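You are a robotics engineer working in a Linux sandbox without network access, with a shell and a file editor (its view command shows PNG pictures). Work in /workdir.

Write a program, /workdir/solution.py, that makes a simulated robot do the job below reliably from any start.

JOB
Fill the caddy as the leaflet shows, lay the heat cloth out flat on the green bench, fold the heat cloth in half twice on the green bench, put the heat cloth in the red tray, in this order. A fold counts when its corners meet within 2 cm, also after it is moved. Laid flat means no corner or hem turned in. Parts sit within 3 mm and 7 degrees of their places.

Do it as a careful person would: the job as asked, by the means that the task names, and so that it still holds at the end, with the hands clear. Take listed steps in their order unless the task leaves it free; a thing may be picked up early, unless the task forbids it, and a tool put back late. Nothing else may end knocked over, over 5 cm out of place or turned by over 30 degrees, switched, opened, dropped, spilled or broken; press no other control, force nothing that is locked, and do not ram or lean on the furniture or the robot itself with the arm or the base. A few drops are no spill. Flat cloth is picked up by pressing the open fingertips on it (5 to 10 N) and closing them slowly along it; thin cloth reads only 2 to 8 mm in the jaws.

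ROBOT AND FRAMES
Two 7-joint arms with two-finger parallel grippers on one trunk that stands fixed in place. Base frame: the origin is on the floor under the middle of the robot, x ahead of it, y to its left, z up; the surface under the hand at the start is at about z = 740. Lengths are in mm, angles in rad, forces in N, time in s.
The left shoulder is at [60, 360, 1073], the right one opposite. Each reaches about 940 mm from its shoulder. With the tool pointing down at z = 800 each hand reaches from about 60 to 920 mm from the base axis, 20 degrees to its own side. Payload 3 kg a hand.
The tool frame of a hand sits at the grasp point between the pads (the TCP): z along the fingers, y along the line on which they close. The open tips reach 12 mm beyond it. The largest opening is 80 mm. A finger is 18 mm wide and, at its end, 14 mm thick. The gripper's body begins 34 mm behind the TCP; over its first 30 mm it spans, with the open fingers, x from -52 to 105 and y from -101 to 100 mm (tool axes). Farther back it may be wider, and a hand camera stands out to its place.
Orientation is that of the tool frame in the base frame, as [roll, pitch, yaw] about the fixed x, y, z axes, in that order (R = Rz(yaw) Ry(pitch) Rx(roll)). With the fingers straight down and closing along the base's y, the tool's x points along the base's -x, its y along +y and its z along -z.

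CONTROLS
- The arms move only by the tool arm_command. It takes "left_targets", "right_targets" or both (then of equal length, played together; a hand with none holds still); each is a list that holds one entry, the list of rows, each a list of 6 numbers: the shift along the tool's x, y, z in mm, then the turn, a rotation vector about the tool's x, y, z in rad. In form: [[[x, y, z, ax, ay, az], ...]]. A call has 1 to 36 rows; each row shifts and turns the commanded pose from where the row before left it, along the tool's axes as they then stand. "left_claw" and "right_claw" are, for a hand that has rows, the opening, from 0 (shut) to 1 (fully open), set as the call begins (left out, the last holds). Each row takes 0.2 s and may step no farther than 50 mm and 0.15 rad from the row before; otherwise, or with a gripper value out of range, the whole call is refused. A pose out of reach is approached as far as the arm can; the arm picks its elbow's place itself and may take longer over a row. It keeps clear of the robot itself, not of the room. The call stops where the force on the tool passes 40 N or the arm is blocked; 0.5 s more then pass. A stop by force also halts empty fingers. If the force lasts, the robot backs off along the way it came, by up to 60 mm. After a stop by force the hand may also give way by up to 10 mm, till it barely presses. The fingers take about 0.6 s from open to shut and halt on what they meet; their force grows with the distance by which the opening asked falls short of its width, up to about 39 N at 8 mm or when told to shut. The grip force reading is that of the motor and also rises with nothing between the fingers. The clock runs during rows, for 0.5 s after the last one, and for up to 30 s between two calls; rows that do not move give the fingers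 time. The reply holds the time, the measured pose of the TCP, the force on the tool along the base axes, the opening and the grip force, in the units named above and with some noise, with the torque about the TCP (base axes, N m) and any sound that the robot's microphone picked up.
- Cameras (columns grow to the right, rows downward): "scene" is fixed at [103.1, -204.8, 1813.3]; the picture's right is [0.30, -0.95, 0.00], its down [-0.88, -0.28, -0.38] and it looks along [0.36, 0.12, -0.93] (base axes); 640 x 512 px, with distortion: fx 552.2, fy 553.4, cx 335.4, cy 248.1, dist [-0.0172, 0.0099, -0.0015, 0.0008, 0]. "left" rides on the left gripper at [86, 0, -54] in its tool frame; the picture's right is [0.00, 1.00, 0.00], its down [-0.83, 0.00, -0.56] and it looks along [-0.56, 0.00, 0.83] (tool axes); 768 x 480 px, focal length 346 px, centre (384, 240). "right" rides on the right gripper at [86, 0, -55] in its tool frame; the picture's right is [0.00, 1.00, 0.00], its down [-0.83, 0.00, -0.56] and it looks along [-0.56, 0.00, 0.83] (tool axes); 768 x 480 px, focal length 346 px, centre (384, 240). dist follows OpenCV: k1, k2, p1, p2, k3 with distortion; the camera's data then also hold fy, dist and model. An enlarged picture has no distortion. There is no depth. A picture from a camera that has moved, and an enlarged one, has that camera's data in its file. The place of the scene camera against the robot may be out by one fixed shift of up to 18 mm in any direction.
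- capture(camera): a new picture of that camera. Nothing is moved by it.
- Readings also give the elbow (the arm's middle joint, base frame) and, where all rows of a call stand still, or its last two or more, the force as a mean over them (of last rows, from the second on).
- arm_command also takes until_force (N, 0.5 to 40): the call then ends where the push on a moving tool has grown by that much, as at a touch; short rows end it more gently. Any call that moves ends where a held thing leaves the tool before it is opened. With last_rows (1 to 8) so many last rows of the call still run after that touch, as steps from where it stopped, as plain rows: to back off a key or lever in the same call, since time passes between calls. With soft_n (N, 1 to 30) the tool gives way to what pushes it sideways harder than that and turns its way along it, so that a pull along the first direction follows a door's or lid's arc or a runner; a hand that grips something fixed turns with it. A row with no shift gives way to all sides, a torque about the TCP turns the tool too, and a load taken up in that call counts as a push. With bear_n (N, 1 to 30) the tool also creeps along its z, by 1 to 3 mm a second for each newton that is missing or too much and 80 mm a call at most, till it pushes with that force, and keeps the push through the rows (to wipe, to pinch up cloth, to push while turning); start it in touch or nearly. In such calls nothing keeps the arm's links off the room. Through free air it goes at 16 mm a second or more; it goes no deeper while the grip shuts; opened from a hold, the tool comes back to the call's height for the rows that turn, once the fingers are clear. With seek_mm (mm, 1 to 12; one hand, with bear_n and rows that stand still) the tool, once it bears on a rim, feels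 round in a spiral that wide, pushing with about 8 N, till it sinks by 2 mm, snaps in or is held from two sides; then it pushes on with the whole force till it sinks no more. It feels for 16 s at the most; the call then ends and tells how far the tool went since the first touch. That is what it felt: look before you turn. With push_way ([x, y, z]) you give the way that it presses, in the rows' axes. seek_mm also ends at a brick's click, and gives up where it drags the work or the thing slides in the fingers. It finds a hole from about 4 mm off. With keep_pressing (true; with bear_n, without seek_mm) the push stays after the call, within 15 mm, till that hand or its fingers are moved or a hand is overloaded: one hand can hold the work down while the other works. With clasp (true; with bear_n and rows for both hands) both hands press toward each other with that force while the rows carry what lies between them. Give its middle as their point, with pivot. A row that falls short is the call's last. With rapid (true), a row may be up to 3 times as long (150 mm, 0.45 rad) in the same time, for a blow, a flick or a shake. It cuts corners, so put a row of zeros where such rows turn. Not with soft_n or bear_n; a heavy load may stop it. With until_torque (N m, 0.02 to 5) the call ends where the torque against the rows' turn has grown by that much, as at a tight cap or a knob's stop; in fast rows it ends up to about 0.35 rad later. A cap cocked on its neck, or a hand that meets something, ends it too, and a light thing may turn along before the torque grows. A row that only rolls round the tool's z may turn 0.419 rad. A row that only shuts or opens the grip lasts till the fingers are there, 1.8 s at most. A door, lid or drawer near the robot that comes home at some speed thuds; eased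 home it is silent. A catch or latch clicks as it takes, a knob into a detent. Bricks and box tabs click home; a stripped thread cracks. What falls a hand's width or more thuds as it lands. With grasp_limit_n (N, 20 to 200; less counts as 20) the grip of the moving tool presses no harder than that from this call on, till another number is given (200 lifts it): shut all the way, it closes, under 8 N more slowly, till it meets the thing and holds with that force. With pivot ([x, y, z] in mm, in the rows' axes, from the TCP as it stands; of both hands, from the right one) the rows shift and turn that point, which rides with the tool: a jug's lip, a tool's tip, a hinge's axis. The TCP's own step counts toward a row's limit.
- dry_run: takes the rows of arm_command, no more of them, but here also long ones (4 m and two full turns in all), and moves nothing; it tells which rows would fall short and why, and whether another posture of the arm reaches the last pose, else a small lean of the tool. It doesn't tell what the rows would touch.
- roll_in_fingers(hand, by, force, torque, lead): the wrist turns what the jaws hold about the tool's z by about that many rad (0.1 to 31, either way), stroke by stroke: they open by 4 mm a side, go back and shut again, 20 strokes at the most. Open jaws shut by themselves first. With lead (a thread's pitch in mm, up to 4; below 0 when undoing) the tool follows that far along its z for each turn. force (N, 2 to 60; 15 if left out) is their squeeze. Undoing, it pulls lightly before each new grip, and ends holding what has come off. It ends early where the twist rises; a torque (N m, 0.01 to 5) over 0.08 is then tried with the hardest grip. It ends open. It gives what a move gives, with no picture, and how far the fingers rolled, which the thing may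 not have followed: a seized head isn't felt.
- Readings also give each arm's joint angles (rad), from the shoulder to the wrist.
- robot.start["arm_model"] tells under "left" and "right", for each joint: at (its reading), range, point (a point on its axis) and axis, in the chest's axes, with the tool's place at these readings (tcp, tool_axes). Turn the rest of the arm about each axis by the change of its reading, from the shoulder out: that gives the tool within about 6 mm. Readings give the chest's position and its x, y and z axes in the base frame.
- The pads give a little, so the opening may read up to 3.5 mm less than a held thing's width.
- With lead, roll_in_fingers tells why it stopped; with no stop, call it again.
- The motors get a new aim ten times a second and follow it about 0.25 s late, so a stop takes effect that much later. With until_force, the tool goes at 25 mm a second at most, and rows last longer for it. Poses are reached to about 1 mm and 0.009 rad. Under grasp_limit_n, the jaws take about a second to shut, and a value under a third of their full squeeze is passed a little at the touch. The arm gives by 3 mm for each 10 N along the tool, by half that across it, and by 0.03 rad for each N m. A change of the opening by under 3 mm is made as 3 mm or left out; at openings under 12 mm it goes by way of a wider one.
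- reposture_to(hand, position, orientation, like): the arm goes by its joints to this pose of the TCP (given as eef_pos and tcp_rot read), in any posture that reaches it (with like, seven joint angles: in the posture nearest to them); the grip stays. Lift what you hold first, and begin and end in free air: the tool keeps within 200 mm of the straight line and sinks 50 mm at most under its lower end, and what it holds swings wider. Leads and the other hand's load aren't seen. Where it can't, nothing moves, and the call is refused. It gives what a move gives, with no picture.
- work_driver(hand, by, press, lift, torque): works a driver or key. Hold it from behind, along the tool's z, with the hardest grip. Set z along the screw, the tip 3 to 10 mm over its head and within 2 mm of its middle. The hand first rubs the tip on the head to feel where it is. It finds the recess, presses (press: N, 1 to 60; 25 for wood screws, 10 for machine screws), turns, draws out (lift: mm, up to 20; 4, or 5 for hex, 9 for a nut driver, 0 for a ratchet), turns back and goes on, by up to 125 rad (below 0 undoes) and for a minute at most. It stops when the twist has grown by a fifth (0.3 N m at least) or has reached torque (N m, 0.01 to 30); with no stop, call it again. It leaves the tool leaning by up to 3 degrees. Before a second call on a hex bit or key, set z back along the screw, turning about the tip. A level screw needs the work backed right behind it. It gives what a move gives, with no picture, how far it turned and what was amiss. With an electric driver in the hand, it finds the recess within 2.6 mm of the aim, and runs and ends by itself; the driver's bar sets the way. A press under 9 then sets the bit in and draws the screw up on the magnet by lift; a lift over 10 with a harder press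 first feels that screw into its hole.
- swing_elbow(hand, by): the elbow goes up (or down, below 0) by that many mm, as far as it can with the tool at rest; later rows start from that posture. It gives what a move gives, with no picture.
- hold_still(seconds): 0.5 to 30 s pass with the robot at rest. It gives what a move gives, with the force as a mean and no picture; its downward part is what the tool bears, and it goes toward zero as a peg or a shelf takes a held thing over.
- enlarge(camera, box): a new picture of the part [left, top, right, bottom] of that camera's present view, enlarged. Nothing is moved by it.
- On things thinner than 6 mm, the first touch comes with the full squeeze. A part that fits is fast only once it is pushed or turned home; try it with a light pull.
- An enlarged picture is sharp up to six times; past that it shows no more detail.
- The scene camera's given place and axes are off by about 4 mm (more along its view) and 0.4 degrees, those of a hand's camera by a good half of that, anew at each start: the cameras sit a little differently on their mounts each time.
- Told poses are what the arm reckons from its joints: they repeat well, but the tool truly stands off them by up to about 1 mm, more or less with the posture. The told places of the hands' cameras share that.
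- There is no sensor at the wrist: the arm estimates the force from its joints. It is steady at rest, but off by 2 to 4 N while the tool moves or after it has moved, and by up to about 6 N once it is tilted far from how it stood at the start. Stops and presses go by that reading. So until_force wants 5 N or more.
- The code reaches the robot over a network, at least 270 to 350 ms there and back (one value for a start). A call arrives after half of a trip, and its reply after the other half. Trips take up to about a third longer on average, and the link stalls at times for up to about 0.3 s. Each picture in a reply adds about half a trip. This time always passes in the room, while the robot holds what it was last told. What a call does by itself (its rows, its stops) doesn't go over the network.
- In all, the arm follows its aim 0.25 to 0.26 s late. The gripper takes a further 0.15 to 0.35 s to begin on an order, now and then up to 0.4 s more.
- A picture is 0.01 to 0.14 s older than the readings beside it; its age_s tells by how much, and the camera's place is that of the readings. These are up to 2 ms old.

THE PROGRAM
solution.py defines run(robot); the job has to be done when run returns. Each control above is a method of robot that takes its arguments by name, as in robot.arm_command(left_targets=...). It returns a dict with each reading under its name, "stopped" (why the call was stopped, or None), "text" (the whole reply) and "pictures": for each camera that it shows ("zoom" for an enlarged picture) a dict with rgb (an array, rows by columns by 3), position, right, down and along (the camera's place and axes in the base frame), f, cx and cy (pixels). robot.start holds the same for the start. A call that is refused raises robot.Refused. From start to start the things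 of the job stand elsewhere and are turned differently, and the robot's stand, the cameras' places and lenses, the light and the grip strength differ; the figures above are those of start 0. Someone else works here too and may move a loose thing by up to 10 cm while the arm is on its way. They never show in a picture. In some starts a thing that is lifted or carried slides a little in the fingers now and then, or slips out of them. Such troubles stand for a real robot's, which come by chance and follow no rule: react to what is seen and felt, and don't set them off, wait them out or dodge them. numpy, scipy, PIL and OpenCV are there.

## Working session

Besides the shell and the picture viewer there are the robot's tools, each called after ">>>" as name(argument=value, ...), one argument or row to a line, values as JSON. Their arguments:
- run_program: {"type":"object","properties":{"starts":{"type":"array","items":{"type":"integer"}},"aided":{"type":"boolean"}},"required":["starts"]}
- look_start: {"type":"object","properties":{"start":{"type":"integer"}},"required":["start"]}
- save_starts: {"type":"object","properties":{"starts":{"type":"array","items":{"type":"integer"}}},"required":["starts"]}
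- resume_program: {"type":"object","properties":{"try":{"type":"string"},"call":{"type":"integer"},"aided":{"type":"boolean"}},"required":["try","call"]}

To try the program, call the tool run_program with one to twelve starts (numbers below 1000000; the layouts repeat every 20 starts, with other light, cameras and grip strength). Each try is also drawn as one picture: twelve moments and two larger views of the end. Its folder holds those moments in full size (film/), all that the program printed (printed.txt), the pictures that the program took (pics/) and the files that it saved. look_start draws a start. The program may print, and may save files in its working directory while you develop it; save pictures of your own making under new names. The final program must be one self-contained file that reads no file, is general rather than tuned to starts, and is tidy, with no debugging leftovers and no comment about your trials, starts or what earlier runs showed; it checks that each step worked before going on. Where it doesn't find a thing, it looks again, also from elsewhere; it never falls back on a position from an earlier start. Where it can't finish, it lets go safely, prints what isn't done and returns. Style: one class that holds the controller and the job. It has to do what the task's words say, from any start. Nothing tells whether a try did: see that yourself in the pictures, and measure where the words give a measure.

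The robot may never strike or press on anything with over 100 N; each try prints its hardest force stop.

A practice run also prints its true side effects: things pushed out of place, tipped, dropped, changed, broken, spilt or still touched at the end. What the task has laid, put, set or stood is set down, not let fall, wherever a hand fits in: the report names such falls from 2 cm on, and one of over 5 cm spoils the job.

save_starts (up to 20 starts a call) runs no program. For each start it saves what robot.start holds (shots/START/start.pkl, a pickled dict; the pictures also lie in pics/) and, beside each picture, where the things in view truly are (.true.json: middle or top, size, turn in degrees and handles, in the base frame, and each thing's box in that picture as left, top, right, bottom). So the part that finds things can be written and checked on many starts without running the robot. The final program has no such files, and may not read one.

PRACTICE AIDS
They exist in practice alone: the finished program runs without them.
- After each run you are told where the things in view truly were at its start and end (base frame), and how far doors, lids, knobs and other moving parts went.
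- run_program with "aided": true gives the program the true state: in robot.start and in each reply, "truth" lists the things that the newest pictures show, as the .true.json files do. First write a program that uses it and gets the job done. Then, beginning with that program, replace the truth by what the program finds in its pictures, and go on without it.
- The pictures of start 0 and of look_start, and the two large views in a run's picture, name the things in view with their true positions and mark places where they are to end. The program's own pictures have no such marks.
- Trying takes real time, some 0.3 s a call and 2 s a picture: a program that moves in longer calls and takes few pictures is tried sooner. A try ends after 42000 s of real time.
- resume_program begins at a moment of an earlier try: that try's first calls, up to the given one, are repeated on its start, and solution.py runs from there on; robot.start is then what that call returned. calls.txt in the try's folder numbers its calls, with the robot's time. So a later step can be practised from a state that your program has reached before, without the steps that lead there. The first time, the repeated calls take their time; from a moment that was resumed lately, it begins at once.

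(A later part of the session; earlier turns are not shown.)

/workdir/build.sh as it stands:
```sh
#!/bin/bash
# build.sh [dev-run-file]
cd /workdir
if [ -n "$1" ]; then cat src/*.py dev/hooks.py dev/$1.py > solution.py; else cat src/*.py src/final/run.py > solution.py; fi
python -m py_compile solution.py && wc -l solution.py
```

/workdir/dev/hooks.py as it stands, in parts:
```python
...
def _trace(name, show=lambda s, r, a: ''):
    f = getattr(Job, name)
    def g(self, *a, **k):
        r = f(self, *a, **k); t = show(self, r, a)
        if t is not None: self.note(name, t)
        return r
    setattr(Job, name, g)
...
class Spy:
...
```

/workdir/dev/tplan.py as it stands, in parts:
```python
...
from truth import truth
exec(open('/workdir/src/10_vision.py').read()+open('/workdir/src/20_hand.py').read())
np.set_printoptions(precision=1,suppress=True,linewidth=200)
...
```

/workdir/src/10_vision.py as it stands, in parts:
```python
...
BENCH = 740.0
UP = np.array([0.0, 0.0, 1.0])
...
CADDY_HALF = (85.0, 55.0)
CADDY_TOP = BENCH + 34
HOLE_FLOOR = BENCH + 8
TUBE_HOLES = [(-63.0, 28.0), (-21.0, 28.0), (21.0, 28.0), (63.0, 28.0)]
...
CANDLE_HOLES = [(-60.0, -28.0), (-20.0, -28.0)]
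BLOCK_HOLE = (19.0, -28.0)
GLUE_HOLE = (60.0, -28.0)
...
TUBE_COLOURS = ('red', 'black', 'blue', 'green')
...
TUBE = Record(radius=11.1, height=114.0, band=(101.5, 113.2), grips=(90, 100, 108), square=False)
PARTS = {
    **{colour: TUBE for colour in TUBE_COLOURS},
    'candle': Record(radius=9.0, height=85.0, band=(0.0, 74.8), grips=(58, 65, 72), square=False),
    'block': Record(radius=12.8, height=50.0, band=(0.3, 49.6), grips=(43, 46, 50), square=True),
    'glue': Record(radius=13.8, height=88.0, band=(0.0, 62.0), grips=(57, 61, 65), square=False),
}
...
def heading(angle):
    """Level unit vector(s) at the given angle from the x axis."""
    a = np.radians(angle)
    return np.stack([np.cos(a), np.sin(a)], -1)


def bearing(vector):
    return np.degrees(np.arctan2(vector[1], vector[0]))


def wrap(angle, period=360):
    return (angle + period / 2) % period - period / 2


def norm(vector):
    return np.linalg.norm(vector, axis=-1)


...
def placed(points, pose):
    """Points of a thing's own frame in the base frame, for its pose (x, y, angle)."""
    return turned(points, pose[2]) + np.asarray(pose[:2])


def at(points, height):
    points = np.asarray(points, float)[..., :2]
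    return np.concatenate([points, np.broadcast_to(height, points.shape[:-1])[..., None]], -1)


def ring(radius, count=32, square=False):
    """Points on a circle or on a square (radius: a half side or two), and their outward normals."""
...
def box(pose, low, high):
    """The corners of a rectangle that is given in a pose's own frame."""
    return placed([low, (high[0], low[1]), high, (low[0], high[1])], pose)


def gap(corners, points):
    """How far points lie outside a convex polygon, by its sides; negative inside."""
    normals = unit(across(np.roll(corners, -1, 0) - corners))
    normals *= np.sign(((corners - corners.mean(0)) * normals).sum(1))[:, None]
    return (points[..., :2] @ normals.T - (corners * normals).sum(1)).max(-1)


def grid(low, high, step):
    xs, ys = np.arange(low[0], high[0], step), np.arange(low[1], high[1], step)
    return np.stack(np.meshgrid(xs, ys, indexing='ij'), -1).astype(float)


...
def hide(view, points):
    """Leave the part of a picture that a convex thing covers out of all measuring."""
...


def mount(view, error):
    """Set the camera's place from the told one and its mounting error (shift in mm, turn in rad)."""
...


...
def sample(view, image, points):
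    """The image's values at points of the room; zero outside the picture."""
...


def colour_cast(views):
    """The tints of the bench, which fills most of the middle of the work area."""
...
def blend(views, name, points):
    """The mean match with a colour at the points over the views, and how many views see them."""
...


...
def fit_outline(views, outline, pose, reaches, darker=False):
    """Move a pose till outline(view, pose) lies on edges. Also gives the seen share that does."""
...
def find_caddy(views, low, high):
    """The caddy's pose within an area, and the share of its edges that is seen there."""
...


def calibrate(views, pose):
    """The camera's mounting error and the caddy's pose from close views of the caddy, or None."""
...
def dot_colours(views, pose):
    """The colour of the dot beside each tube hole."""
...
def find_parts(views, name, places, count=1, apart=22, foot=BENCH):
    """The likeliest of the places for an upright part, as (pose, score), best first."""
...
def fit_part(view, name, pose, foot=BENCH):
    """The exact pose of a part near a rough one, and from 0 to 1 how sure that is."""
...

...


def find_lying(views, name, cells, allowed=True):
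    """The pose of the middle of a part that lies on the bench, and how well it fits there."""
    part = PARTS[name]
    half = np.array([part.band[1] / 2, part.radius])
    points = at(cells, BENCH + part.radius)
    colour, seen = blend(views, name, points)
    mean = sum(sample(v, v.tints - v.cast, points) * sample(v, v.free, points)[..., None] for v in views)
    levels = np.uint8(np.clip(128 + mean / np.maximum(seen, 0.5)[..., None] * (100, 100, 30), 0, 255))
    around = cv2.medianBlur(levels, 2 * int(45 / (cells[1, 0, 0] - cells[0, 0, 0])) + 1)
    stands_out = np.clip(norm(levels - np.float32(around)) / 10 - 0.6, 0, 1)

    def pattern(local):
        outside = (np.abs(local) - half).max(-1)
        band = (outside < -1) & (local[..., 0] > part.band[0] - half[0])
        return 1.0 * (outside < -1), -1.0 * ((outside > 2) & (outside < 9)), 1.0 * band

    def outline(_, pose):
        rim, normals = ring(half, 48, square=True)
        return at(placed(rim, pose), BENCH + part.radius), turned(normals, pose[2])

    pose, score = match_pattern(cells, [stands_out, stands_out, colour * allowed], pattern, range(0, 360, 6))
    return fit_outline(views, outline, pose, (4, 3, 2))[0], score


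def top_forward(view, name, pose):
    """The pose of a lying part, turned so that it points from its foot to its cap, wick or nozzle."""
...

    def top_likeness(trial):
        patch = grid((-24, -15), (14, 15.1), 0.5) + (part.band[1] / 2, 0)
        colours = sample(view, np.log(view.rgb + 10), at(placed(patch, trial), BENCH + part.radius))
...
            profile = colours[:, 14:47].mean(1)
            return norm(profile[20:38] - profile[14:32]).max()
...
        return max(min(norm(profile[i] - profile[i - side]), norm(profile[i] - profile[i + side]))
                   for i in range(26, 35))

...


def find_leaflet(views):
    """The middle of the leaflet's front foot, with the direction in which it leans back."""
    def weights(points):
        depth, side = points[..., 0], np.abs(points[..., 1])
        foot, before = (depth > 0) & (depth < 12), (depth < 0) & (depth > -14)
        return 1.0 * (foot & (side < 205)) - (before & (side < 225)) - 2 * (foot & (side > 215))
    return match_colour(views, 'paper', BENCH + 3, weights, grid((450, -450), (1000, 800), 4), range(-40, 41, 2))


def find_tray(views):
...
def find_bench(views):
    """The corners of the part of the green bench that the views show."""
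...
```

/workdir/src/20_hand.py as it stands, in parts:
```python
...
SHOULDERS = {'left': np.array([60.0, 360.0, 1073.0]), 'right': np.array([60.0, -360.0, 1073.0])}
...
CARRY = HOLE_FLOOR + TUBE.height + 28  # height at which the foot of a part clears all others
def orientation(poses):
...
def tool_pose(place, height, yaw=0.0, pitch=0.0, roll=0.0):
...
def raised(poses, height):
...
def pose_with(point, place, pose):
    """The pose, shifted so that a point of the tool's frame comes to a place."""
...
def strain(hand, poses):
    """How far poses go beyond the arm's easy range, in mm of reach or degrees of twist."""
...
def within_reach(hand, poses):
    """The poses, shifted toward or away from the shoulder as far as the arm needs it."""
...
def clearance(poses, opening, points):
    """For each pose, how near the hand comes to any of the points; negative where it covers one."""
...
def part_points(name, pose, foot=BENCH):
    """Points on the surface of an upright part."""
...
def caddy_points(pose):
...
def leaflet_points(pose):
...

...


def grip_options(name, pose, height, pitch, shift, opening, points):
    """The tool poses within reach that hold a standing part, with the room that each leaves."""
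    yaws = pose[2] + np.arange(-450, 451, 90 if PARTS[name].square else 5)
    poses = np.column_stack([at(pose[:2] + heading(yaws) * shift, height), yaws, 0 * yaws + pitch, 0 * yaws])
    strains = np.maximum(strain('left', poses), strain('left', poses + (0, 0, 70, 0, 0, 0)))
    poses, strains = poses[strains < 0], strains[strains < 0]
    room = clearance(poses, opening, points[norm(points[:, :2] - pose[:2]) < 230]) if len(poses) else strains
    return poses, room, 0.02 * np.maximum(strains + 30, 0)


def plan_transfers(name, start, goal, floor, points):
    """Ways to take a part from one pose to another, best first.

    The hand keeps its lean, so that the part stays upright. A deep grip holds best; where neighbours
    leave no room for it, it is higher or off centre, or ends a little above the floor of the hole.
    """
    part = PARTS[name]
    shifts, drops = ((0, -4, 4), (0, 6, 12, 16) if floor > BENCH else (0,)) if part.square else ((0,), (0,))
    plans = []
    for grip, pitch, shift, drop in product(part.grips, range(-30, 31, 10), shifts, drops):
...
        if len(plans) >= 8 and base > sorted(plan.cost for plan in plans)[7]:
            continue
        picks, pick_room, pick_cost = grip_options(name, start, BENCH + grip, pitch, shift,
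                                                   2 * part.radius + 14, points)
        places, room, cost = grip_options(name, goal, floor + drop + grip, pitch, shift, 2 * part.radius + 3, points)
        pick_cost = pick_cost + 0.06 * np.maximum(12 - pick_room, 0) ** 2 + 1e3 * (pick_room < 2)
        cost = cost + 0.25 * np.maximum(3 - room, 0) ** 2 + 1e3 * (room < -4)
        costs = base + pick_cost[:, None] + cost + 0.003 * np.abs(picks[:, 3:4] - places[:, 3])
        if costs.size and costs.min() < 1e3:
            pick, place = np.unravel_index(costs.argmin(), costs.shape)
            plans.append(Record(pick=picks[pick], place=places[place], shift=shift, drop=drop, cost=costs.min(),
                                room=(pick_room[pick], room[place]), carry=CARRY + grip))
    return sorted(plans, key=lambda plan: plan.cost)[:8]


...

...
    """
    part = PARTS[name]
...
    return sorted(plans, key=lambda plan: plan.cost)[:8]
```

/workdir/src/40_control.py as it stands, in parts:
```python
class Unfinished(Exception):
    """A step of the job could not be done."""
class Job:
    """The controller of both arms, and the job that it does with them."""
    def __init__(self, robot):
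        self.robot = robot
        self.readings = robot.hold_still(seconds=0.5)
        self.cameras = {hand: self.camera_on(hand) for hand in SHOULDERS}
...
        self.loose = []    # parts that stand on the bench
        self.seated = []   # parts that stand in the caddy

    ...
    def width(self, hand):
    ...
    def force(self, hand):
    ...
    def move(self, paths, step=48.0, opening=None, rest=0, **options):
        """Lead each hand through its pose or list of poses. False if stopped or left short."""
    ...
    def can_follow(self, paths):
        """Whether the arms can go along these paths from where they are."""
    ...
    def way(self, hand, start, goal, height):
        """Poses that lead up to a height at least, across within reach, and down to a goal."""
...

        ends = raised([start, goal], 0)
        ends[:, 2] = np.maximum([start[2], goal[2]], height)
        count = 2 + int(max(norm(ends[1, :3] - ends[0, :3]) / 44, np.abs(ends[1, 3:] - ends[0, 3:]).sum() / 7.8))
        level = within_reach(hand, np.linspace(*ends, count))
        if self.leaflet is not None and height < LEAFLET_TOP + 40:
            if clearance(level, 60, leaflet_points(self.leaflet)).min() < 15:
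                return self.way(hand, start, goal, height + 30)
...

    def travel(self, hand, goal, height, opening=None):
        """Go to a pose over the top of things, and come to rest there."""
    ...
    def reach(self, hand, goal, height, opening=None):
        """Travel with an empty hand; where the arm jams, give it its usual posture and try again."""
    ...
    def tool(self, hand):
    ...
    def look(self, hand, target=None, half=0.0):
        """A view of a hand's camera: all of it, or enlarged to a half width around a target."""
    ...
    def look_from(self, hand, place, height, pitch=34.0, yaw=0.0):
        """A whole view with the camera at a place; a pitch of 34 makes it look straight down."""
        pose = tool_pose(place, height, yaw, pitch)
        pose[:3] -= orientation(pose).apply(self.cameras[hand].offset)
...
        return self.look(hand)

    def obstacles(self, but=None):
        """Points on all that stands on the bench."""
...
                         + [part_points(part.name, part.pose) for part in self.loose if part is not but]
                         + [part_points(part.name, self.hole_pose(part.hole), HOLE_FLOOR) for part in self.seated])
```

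View /workdir/start0/pics/000_scene.png

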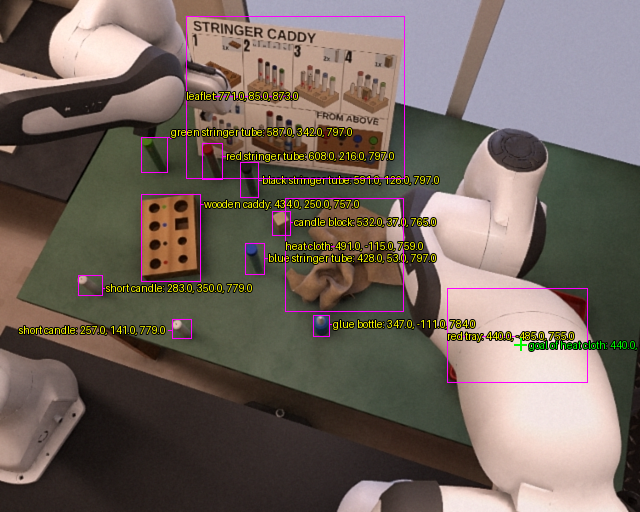

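View /workdir/v/lay.png

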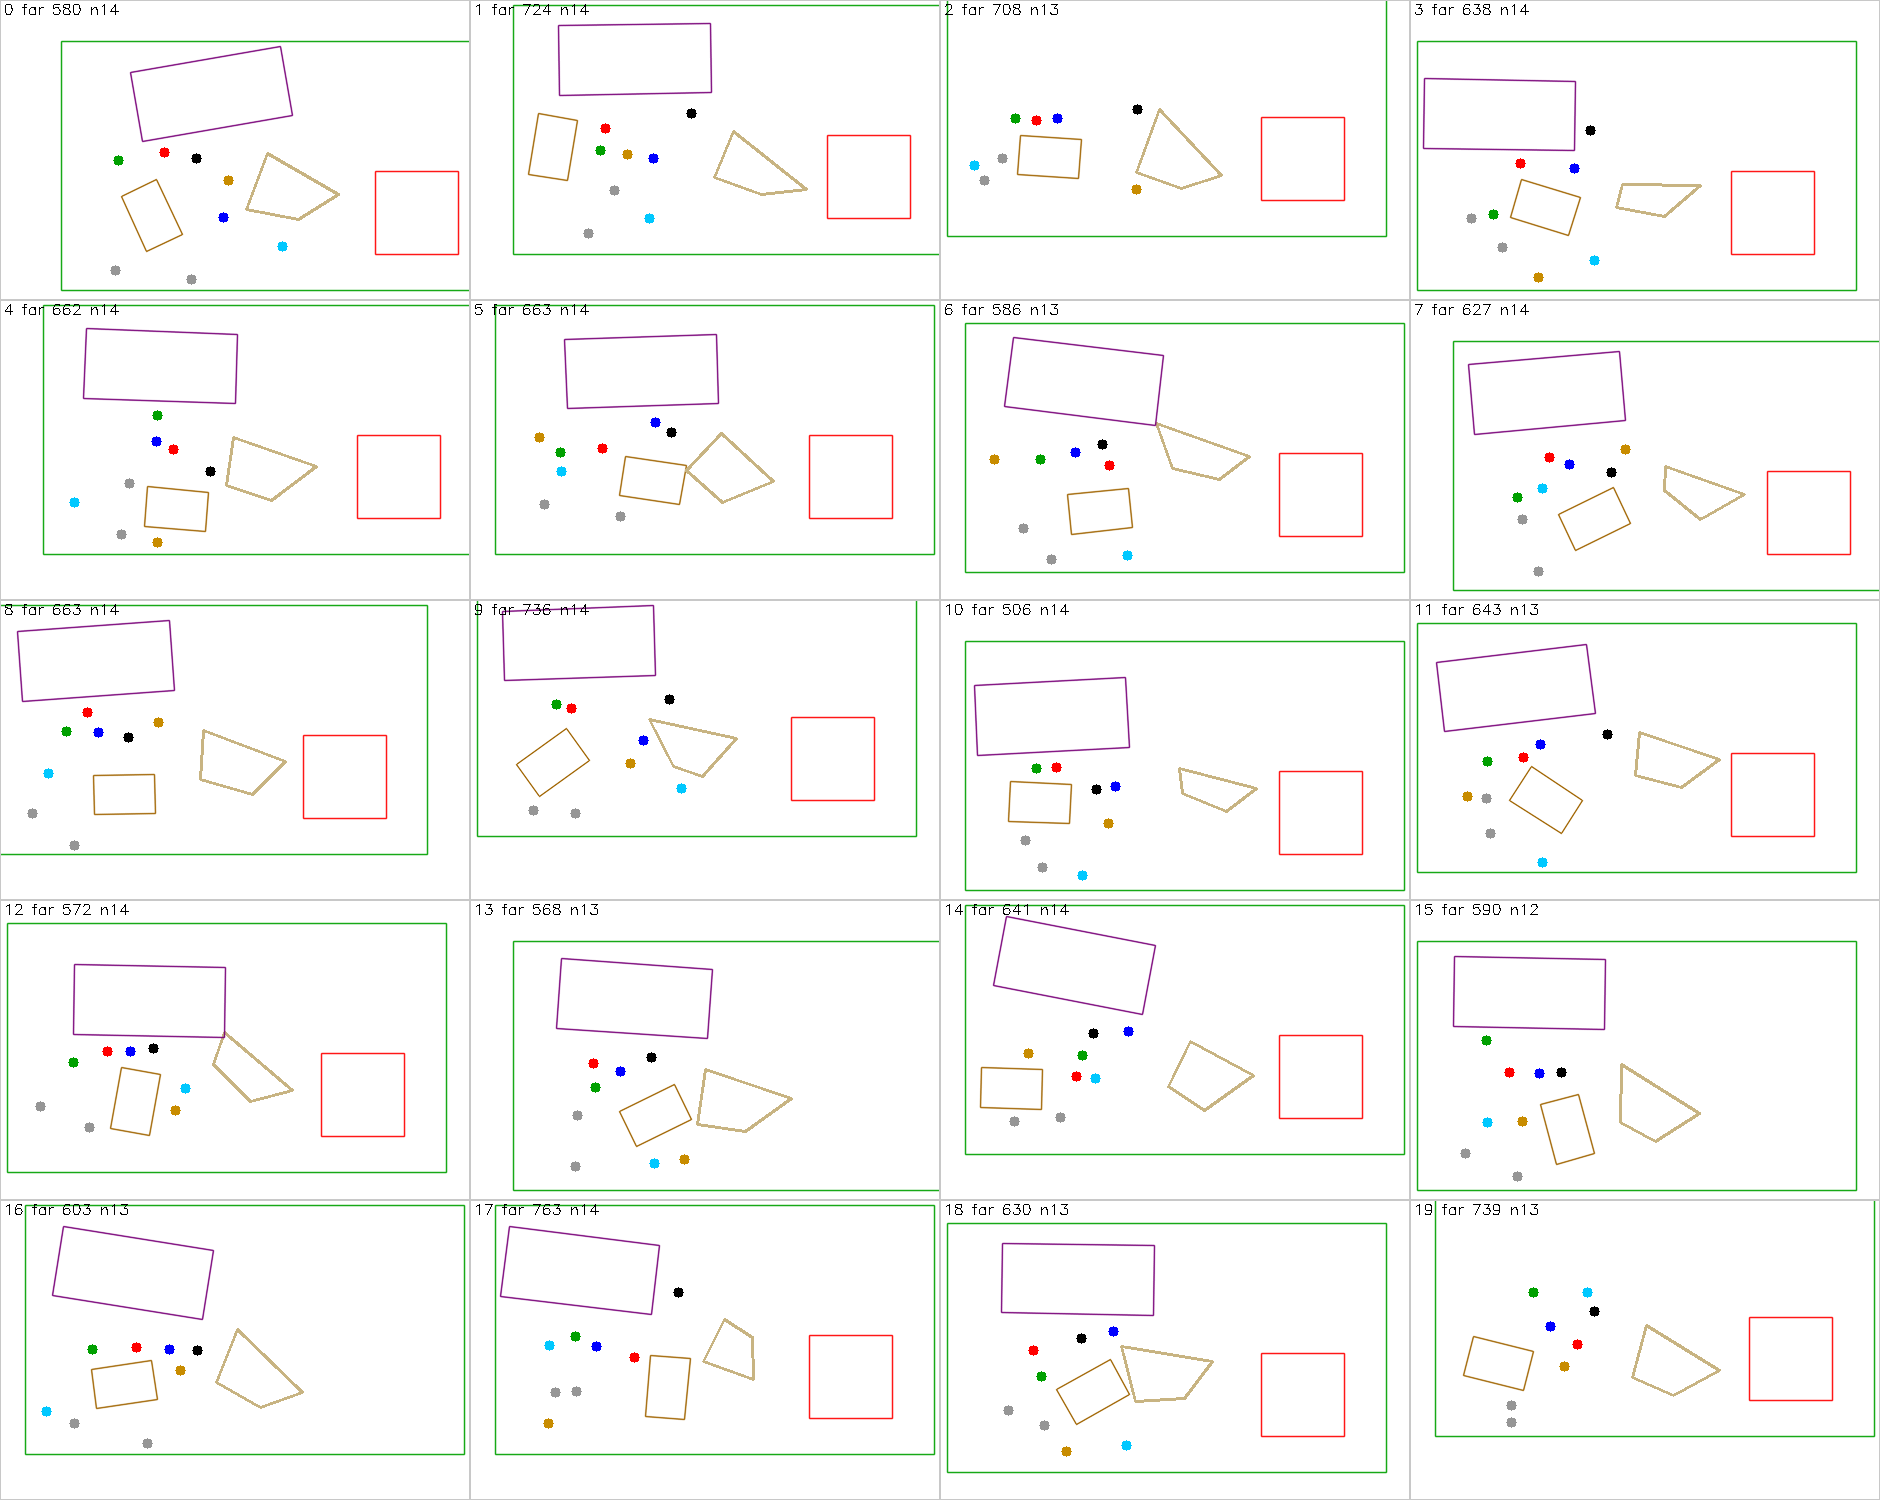

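```bash
cd /workdir && python - <<'EOF'
import re
p='src/10_vision.py'; s=open(p).read()
s=s.replace("grips=(42, 46, 50)","grips=(43, 46, 50)")
a=s.index("    def top_likeness(trial):"); b=s.index("def find_leaflet")
s=s[:a]+'''    def top_likeness(trial):
        patch = grid((-24, -15), (14, 15.1), 0.5) + (part.band[1] / 2, 0)
        colours = sample(view, np.log(view.rgb + 10), at(placed(patch, trial), BENCH + part.radius))
        if part is TUBE:  # the cap ends in a step of colour
            profile = colours[:, 14:47].mean(1)
            return norm(profile[20:38] - profile[14:32]).max()
        profile, side = colours[53:61].mean(0), 7 if name == 'candle' else 22
        return max(min(norm(profile[i] - profile[i - side]), norm(profile[i] - profile[i + side]))
                   for i in range(26, 35))

    return max((pose, pose + (0, 0, 180)), key=top_likeness)


'''+s[b:]
s=s.replace('''def find_lying(views''','''def top_shows(views, name, pose, foot):
    """From 0 to 1, how well the top of an upright part has its colour."""
    rim = placed(ring(PARTS[name].radius - 4, 8)[0], pose)
    return blend(views, name, at(rim, foot + PARTS[name].band[1]))[0].mean()


def find_lying(views''')
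open(p,'w').write(s)

p='src/20_hand.py'; s=open(p).read()
s=s.replace("base = 0.15 * (grip - part.grips[0]) + 0.04 * abs(pitch) + 0.2 * abs(shift) + 0.13 * drop",
            "base = 0.15 * (grip - part.grips[0]) + max(0.04 * pitch, -0.08 * pitch) + 0.2 * abs(shift) + 0.13 * drop")
s=s.replace('''def grip_options(name''','''def tray_points(pose):
    return at(placed(ring(115, 80, square=True)[0], pose), BENCH + 30)


def grip_options(name''')
s+='''

def plan_rightings(name, pose, points):
    """Ways to grip a part that lies, best first, each with the pitch at which the hand sets it down.

    A hand that leans far enough can stand the part up. Otherwise it only takes it to a better place.
    """
    part = PARTS[name]
    middle, plans = part.band[1] / 2, []
    for turn, pitch, share in product(range(-540, 541, 180), (-27, -14, 0, 15, 30, 48), (0.45, 0.6, 0.75)):
        place = placed((2 * middle * share - middle, 0), pose)
        pick = tool_pose(place, BENCH + 17 - 2 * (pitch == 0), pose[2] + turn, pitch)
        upright = pitch == (-27 if turn % 360 else 48)
        room = clearance(pick, 2 * part.radius + 16, points)[0] if strain('left', pick) < 0 else -1
        if room > 2:
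            foot = at(placed((-middle, 0), pose), BENCH + part.radius) if upright else at(place, BENCH)
            plans.append(Record(pick=pick, foot=foot, upright=upright,
                                pitch=pitch + upright * (90 if turn % 360 else -90),
                                cost=abs(share - 0.6) * 10 - min(room, 12) - 8 * upright))
    return sorted(plans, key=lambda plan: plan.cost)[:8]
'''
open(p,'w').write(s)

p='src/40_control.py'; s=open(p).read()
s=s.replace('''        """Poses that lead up to a height at least, across within reach, and down to a goal."""
        ends = raised([start, goal], 0)''','''        """Poses that lead up to a height at least, across within reach, and down to a goal."""
        def slow_climb(pose, top):  # among the things on the bench the rows are short
            return [raised(pose, level) for level in np.arange(pose[2] + 22, min(top - 10, 930), 22)]

        ends = raised([start, goal], 0)''')
s=s.replace("        return np.vstack([level, goal])","        return np.vstack(slow_climb(start, ends[0, 2]) + [level] + slow_climb(goal, ends[1, 2])[::-1] + [goal])")
s=s.replace('''        return np.vstack([caddy_points(self.caddy), leaflet_points(self.leaflet)]''','''        return np.vstack([caddy_points(self.caddy), leaflet_points(self.leaflet), tray_points(self.tray)]''')
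s=s.replace("self.bench = self.leaflet = self.tray = self.caddy = self.bare = None","self.bench = self.leaflet = self.tray = self.caddy = self.covered = None")
open(p,'w').write(s)
EOF
cat > src/50_caddy.py <<'EOF'

    # ------------------------------------------------------------ filling the caddy

    def survey(self, shift=0.0):
        """Views of the whole work area, with the bench, the leaflet, the tray and the caddy found in them."""
        self.reach('right', tool_pose((400, -450), 1100), 1060)
        views = [self.look_from('left', (x - shift / 2, y + shift), 1230, pitch) for x, y, pitch in (
            (450, -20, 34), (450, 250, 34), (450, 520, 34), (570, 540, 15), (570, 300, 15), (570, 60, 15))]
        self.cameras['left'].cast = colour_cast(views)
        for view in views:
            view.cast = self.cameras['left'].cast
        self.bench = find_bench(views)
        self.leaflet = find_leaflet(views)
        self.tray = find_tray(views)
        self.caddy, _ = find_caddy(views, (220, -250), (900, 720))
        cells = grid((200, -300), (900, 700), 10).reshape(-1, 2)
        self.covered = cells[blend(views, 'bench', at(cells, BENCH))[0] < 0.3]
        return views

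    def calibrate_camera(self):
        """Use the caddy as a target, to learn how the left camera truly sits on its mount."""
        views = []
        for yaw, side, height in ((0, -90, 1040), (0, 50, 930), (-90, 0, 930), (-180, 0, 930)):
            self.reach('left', tool_pose(placed((-25, side), (*self.caddy[:2], yaw)), height, yaw), 930, opening=80)
            views.append(self.look('left', at(self.caddy, CADDY_TOP), 90))
        fit = calibrate(views, self.caddy)
        if fit is None:
            return None
        self.cameras['left'].error, self.caddy = fit
        return dot_colours(views, self.caddy)

    def room_at(self, cells):
        """How far places are from the caddy, the leaflet and the tray."""
        return np.min([gap(box(self.caddy, np.negative(CADDY_HALF), CADDY_HALF), cells),
                       gap(box(self.leaflet, (0, -210), (193, 210)), cells),
                       gap(box(self.tray, (-115, -115), (115, 115)), cells)], 0)

    def find_loose(self, views, names):
        """Find the named parts where they stand on the bench."""
        cells = grid((200, -400), (900, 720), 2.5).reshape(-1, 2)
        cells = cells[(gap(self.bench, cells) < 0) & (self.room_at(cells) > 8)]
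        for view in views:
            mount(view, self.cameras['left'].error)
        self.loose = [Record(name=name, pose=pose, sure=score > 0.5) for name in dict.fromkeys(names)
                      for pose, score in find_parts(views, name, cells, names.count(name)) if score > 0.28]

    def hole_pose(self, hole):
        return np.append(placed(hole, self.caddy), self.caddy[2])

    def fill_caddy(self):
        """Tubes by the dots at their holes, then the candles, the block and the glue."""
        for shift in (0, 50, -50):
            views = self.survey(shift)
            colours = self.calibrate_camera()
            if colours:
                break
        else:
            raise Unfinished('the caddy was not found')
        places = dict(zip(colours, TUBE_HOLES))
        waiting = [Record(name=name, hole=hole, step=step, failures=0) for name, hole, step in zip(
            TUBE_COLOURS + ('candle', 'candle', 'block', 'glue'),
            [places[colour] for colour in TUBE_COLOURS] + CANDLE_HOLES + [BLOCK_HOLE, GLUE_HOLE],
            (1, 1, 1, 1, 2, 2, 3, 4))]
        self.find_loose(views, [slot.name for slot in waiting])
        while waiting:
            slot = min(waiting, key=lambda slot: (slot.step, slot.failures // 3))
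            if self.seat_part(slot):
                waiting.remove(slot)
                self.seated.append(slot)
                continue
            slot.failures += 1
            if slot.failures > 8:
                raise Unfinished(f'the {slot.name} part could not be put in the caddy')
            views = self.survey(40 * (slot.failures % 3 - 1))
            self.find_loose(views, [slot.name for slot in waiting])
            if not any(part.sure for part in self.loose if part.name == slot.name):
                self.right_part(views, slot.name)
        self.check_caddy()

    def check_caddy(self):
        """Look down on the caddy and make sure that every part is there."""
        self.look_from('left', self.caddy, 1200)
        view = self.look('left', at(self.caddy, CADDY_TOP + 50), 110)
        self.note('tops', [(slot.name, round(top_shows([view], slot.name, self.hole_pose(slot.hole), HOLE_FLOOR), 2)) for slot in self.seated])

    def seat_part(self, slot):
        """Take a part to its hole, by way of a free spot on the bench if one grip will not do."""
        parts = [part for part in self.loose if part.name == slot.name]
        if not parts:
            return False
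        part = max(parts, key=lambda part: (
            part.sure, clearance(tool_pose(part.pose, 810), 30, self.obstacles(part))[0]))
        plan = self.plan_transfer(part, self.hole_pose(slot.hole), HOLE_FLOOR)
        if plan is None and self.move_aside(part):
            plan = self.plan_transfer(part, self.hole_pose(slot.hole), HOLE_FLOOR)
        if not (plan and self.pick_part(part, plan)):
            return False
        if self.insert_part(part, plan, slot.hole):
            return True
        if self.holds(part):
            self.set_down(part, plan.place[4])
        return False

    def free_spot(self):
        """A pose on the bench, in easy reach and clear of everything, turned as the caddy is."""
        cells = grid((250, -200), (750, 700), 20).reshape(-1, 2)
        cells = cells[np.abs(norm(cells - SHOULDERS['left'][:2]) - 480) < 100]
        room = np.minimum(KDTree(np.vstack([self.obstacles()[:, :2], self.covered])).query(cells)[0],
                          -gap(self.bench, cells))
        return np.append(cells[(np.minimum(room, 140) - 0.05 * norm(cells - self.caddy[:2])).argmax()], self.caddy[2])

    def plan_transfer(self, part, goal, floor):
        """The best way to take a part to a goal that the arm can follow, or None."""
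        for plan in plan_transfers(part.name, part.pose, goal, floor, self.obstacles(part)):
            path = np.vstack([self.way('left', self.pose('left'), plan.pick, 930),
                              self.way('left', plan.pick, plan.place, plan.carry)])
            if self.can_follow({'left': path}):
                return plan
        return None

    def move_aside(self, part):
        """Stand a part on a free spot."""
        plan = self.plan_transfer(part, self.free_spot(), BENCH)
        return bool(plan) and self.pick_part(part, plan) and self.set_down(part, plan.place[4])

    def pick_part(self, part, plan):
        """Look closely at a standing part and grip it."""
        kind = PARTS[part.name]
        above = raised(plan.pick, max(895, BENCH + kind.height + 65))
        for stand in (above, within_reach('left', above[None] + (0, 0, 30, np.sign(-40 - above[3]) * 50, 0, 0))[0]):
            self.reach('left', stand, 930, 2 * kind.radius + 14)
            pose, sure = fit_part(self.look('left', at(part.pose, BENCH + kind.height / 2), 70), part.name, part.pose)
            self.note('fit', part.name, pose, sure)
            if sure > 0.52:
                yaw = plan.pick[3] + (wrap(pose[2] - plan.pick[3], 90) if kind.square else 0)
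                grip = tool_pose(pose[:2] + heading(yaw) * plan.shift, plan.pick[2], yaw, plan.pick[4])
                return self.move({'left': raised(grip, above[2] - 10)}) and self.take(part, grip, at(pose, BENCH))
        return False

    def take(self, part, grip, foot):
        """Come down on a part and grip it. Notes where its foot then is in the tool's frame."""
        opening = self.width('left')
        if not self.move({'left': grip}, step=22, rest=1):
            return False
        self.grip(['left'], 0)
        if not self.holds(part):
            self.grip(['left'], opening)
            return False
        tcp, turn = self.tool('left')
        part.foot = turn.inv().apply(foot - tcp) * (1, 0, 1)
        self.loose = [other for other in self.loose if other is not part]
        return True

    def holds(self, part):
        return abs(self.width('left') - 2 * PARTS[part.name].radius + 1) < 3

    def foot(self, part):
        """Where the foot of the held part is."""
        tcp, turn = self.tool('left')
        return tcp + turn.apply(part.foot)

    def carry(self, part, place, height, pose):
        """Bring the held part over a place. False if it is no longer in the fingers."""
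        goal = pose_with(part.foot, at(place, height), pose)
        self.travel('left', goal, goal[2] - height + CARRY)
        return self.holds(part)

    def lower(self, part, place, height, pose):
        """Lower the foot of the held part toward a place and height, till it touches."""
        self.move({'left': pose_with(part.foot, at(place, height), pose)}, step=5, until_force=6)
        self.note('depth', self.foot(part)[2], self.force('left'), self.width('left'))

    def let_go(self):
        self.grip(['left'], self.width('left') + 5)
        self.move({'left': raised(self.pose('left'), 930)}, step=22)

    def set_down(self, part, pitch, upright=True):
        """Put the held part on a free spot of the bench, with the hand at a pitch."""
        spot, now = self.free_spot(), self.pose('left')
        height = pose_with(part.foot, at(spot, BENCH), tool_pose(spot, 0, 0, pitch))[2]
        poses, room, cost = grip_options(part.name, spot, height, pitch, 0, 40, self.obstacles())
        cost = cost - np.minimum(room, 30) + 0.01 * np.abs(poses[:, 3] - (now[3] if upright else -40))
        for pose in poses[np.argsort(cost)[:np.sum(room > 8)]][::1 if PARTS[part.name].square else 4]:
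            if self.can_follow({'left': self.way('left', now, pose, height - BENCH + CARRY)}):
                break
        else:
            raise Unfinished(f'there is no place to set the {part.name} part down')
        if not self.carry(part, spot, BENCH + 30, pose):
            return False
        self.lower(part, spot, BENCH - 10, pose)
        part.pose, part.sure = np.append(self.foot(part)[:2], spot[2]), True
        self.let_go()
        if upright:
            self.loose.append(part)
        return True

    def right_part(self, views, name):
        """Look for a part that lies on the bench, and stand it up."""
        self.loose = [part for part in self.loose if part.sure]
        cells = grid((200, -400), (900, 720), 3)
        allowed = (gap(self.bench, cells) < 10) & (self.room_at(cells) > 3)
        for part in self.loose:
            allowed &= norm(cells - part.pose[:2]) > 25
        for _ in range(4):
            pose, score = find_lying(views, name, cells, allowed)
            self.note('lying?', name, pose, score)
            for _ in range(3):
                pose = self.inspect_lying(name, pose)
                if pose is None:
                    break
                part = Record(name=name, pose=pose)
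                if self.handle_lying(part):
                    return
                pose = part.pose
            allowed &= norm(cells - find_lying(views, name, cells, allowed)[0][:2]) > 45

    def inspect_lying(self, name, rough):
        """The pose of a lying part from close above, or None if it is not there."""
        self.look_from('left', rough, 1100, yaw=bearing(rough[:2] - SHOULDERS['left'][:2]))
        view = self.look('left', at(rough, BENCH), 110)
        cells = grid(rough[:2] - 100, rough[:2] + 100, 1.5)
        pose, score = find_lying([view], name, cells, self.room_at(cells) > 3)
        self.note('lying', name, pose, score)
        return top_forward(view, name, pose) if score > 0.42 else None

    def handle_lying(self, part):
        """Stand a lying part up (then True), or else make room around it."""
        for plan in plan_rightings(part.name, part.pose, self.obstacles()):
            if self.can_follow({'left': self.way('left', self.pose('left'), plan.pick, 960)}):
                self.note('righting', plan)
                self.reach('left', raised(plan.pick, 900), 960, 2 * PARTS[part.name].radius + 16)
                return (self.take(part, plan.pick, plan.foot) and self.set_down(part, plan.pitch, plan.upright)
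                        and plan.upright)
        near = [other for other in self.loose if norm(other.pose[:2] - part.pose[:2]) < 150]
        if near:
            self.move_aside(min(near, key=lambda other: norm(other.pose[:2] - part.pose[:2])))
        return False

    def refit_caddy(self, part):
        """Measure the caddy again, with a part in the hand. False if it was not where it had been."""
        def view_of(half):
            view = self.look('left', at(self.caddy, CADDY_TOP), half)
            hide(view, self.foot(part) + list(product((-17, 17), (-17, 17), (-15, PARTS[part.name].height))))
            return view

        view = view_of(100)
        for slot in self.seated:
            hide(view, part_points(slot.name, self.hole_pose(slot.hole), HOLE_FLOOR))
        pose, share = fit_outline([view], caddy_outline, self.caddy, (6, 4, 2, 1.2), True)
        self.note('caddy', pose - self.caddy, share)
        if share > 0.55:
            self.caddy = pose
            return True
        self.move({'left': within_reach('left', raised([self.pose('left')], 1120))}, rest=1)
        self.caddy, _ = find_caddy([view_of(500)], self.caddy[:2] - 240, self.caddy[:2] + 240)
        return False

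    def insert_part(self, part, plan, hole):
        """Carry the held part over its hole, aim, and lower it till it stands in it."""
        planned = self.caddy[2]
        for _ in range(3):
            back = heading(plan.place[3]) * min(plan.place[4], 0) * 4  # keeps the caddy in view
            if not self.carry(part, self.hole_pose(hole)[:2] + back, CARRY, plan.place):
                return False
            if self.refit_caddy(part):
                break
        else:
            return False
        pose = plan.place + (0, 0, 0, wrap(self.caddy[2] - planned), 0, 0)
        place = self.hole_pose(hole)
        if not (self.move({'left': [pose_with(part.foot, at(place, height), pose)
                                    for height in (CARRY, CADDY_TOP + 30)]}, step=22)
                and self.move({'left': pose_with(part.foot, at(place, CADDY_TOP + 18), pose)}, step=6, rest=1)):
            return False
        for seek in (3, 6, 0):
            self.lower(part, place, HOLE_FLOOR + (plan.drop or -5), pose)
            held = self.holds(part)
            if not held or self.foot(part)[2] < CADDY_TOP - 6:
                self.let_go()
                return held or self.is_seated(part.name, hole)
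            if seek:
                down = orientation(pose).inv().apply(-UP).tolist()
                self.grip(['left'], 0, rows=3, bear_n=8, seek_mm=seek, push_way=down)
                place = self.foot(part)
        return False

    def is_seated(self, name, hole):
        """Whether the hand's camera, from where it is, shows the part standing on the hole's floor."""
        pose = self.hole_pose(hole)
        view = self.look('left', at(pose, HOLE_FLOOR + PARTS[name].height / 2), 80)
        fit, sure = fit_part(view, name, pose, HOLE_FLOOR)
        self.note('seated', name, fit - pose, sure)
        return sure > 0.45 and norm(fit[:2] - pose[:2]) < 3
EOF
python - <<'EOF'
p='/workdir/src/40_control.py'; s=open(p).read()
s=s.replace("        self.reach(hand, pose, 1060, opening=80)\n        return self.look(hand)","        self.reach(hand, within_reach(hand, pose[None])[0], 1060, opening=80)\n        return self.look(hand)")
open(p,'w').write(s)
EOF
cat > dev/run_caddy.py <<'EOF'
_trace('plan_transfer', lambda s, r, a: f"{a[0].name} {a[0].pose} " + (f"pick {r.pick[3:5]} place {r.place[3]:.0f} g{r.carry-CARRY:.0f} s{r.shift} d{r.drop} room {np.array(r.room)}" if r else 'NONE'))
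_trace('take', lambda s, r, a: f"{r} w{s.width('left')}")
_trace('insert_part', lambda s, r, a: None if r else 'FAILED')
_trace('set_down', lambda s, r, a: (r, a[0].pose))
_trace('survey'); _trace('calibrate_camera', lambda s, r, a: (r, s.cameras['left'].error, s.caddy)); _trace('find_loose', lambda s, r, a: [(p.name, p.pose.round(), p.sure) for p in s.loose])
def run(robot):
    job = Job(Spy(robot))
    try:
        job.fill_caddy()
    except Unfinished as e: print('UNFINISHED', e)
    job.note('end'); job.note(pickle.dumps({k: v for k, v in vars(job).items() if k not in ('robot', 'readings')}).hex()[:0])
    pickle.dump({k: v for k, v in vars(job).items() if k not in ('robot', 'readings')}, open('state.pkl', 'wb'))
EOF
./build.sh run_caddy; grep -n "Record" src/10_vision.py | head -3
```

```text
1129 solution.py
7:from types import SimpleNamespace as Record
31:TUBE = Record(radius=11.1, height=114.0, band=(101.5, 113.2), grips=(90, 100, 108), square=False)
34:    'candle': Record(radius=9.0, height=85.0, band=(0.0, 74.8), grips=(58, 65, 72), square=False),
```

```bash
cd /workdir && python - <<'EOF'
p='src/50_caddy.py'; s=open(p).read()
a=s.index("        for _ in range(4):\n            pose, score = find_lying"); b=s.index("    def inspect_lying")
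s=s[:a]+'''        for _ in range(4):
            part = Record(name=name, pose=find_lying(views, name, cells, allowed)[0])
            allowed &= norm(cells - part.pose[:2]) > 45
            for _ in range(3):
                part.pose = self.inspect_lying(name, part.pose)
                if part.pose is None:
                    break
                if self.handle_lying(part):
                    return

'''+s[b:]
open(p,'w').write(s)
EOF
./build.sh run_caddy
```

```text
1126 solution.py
```

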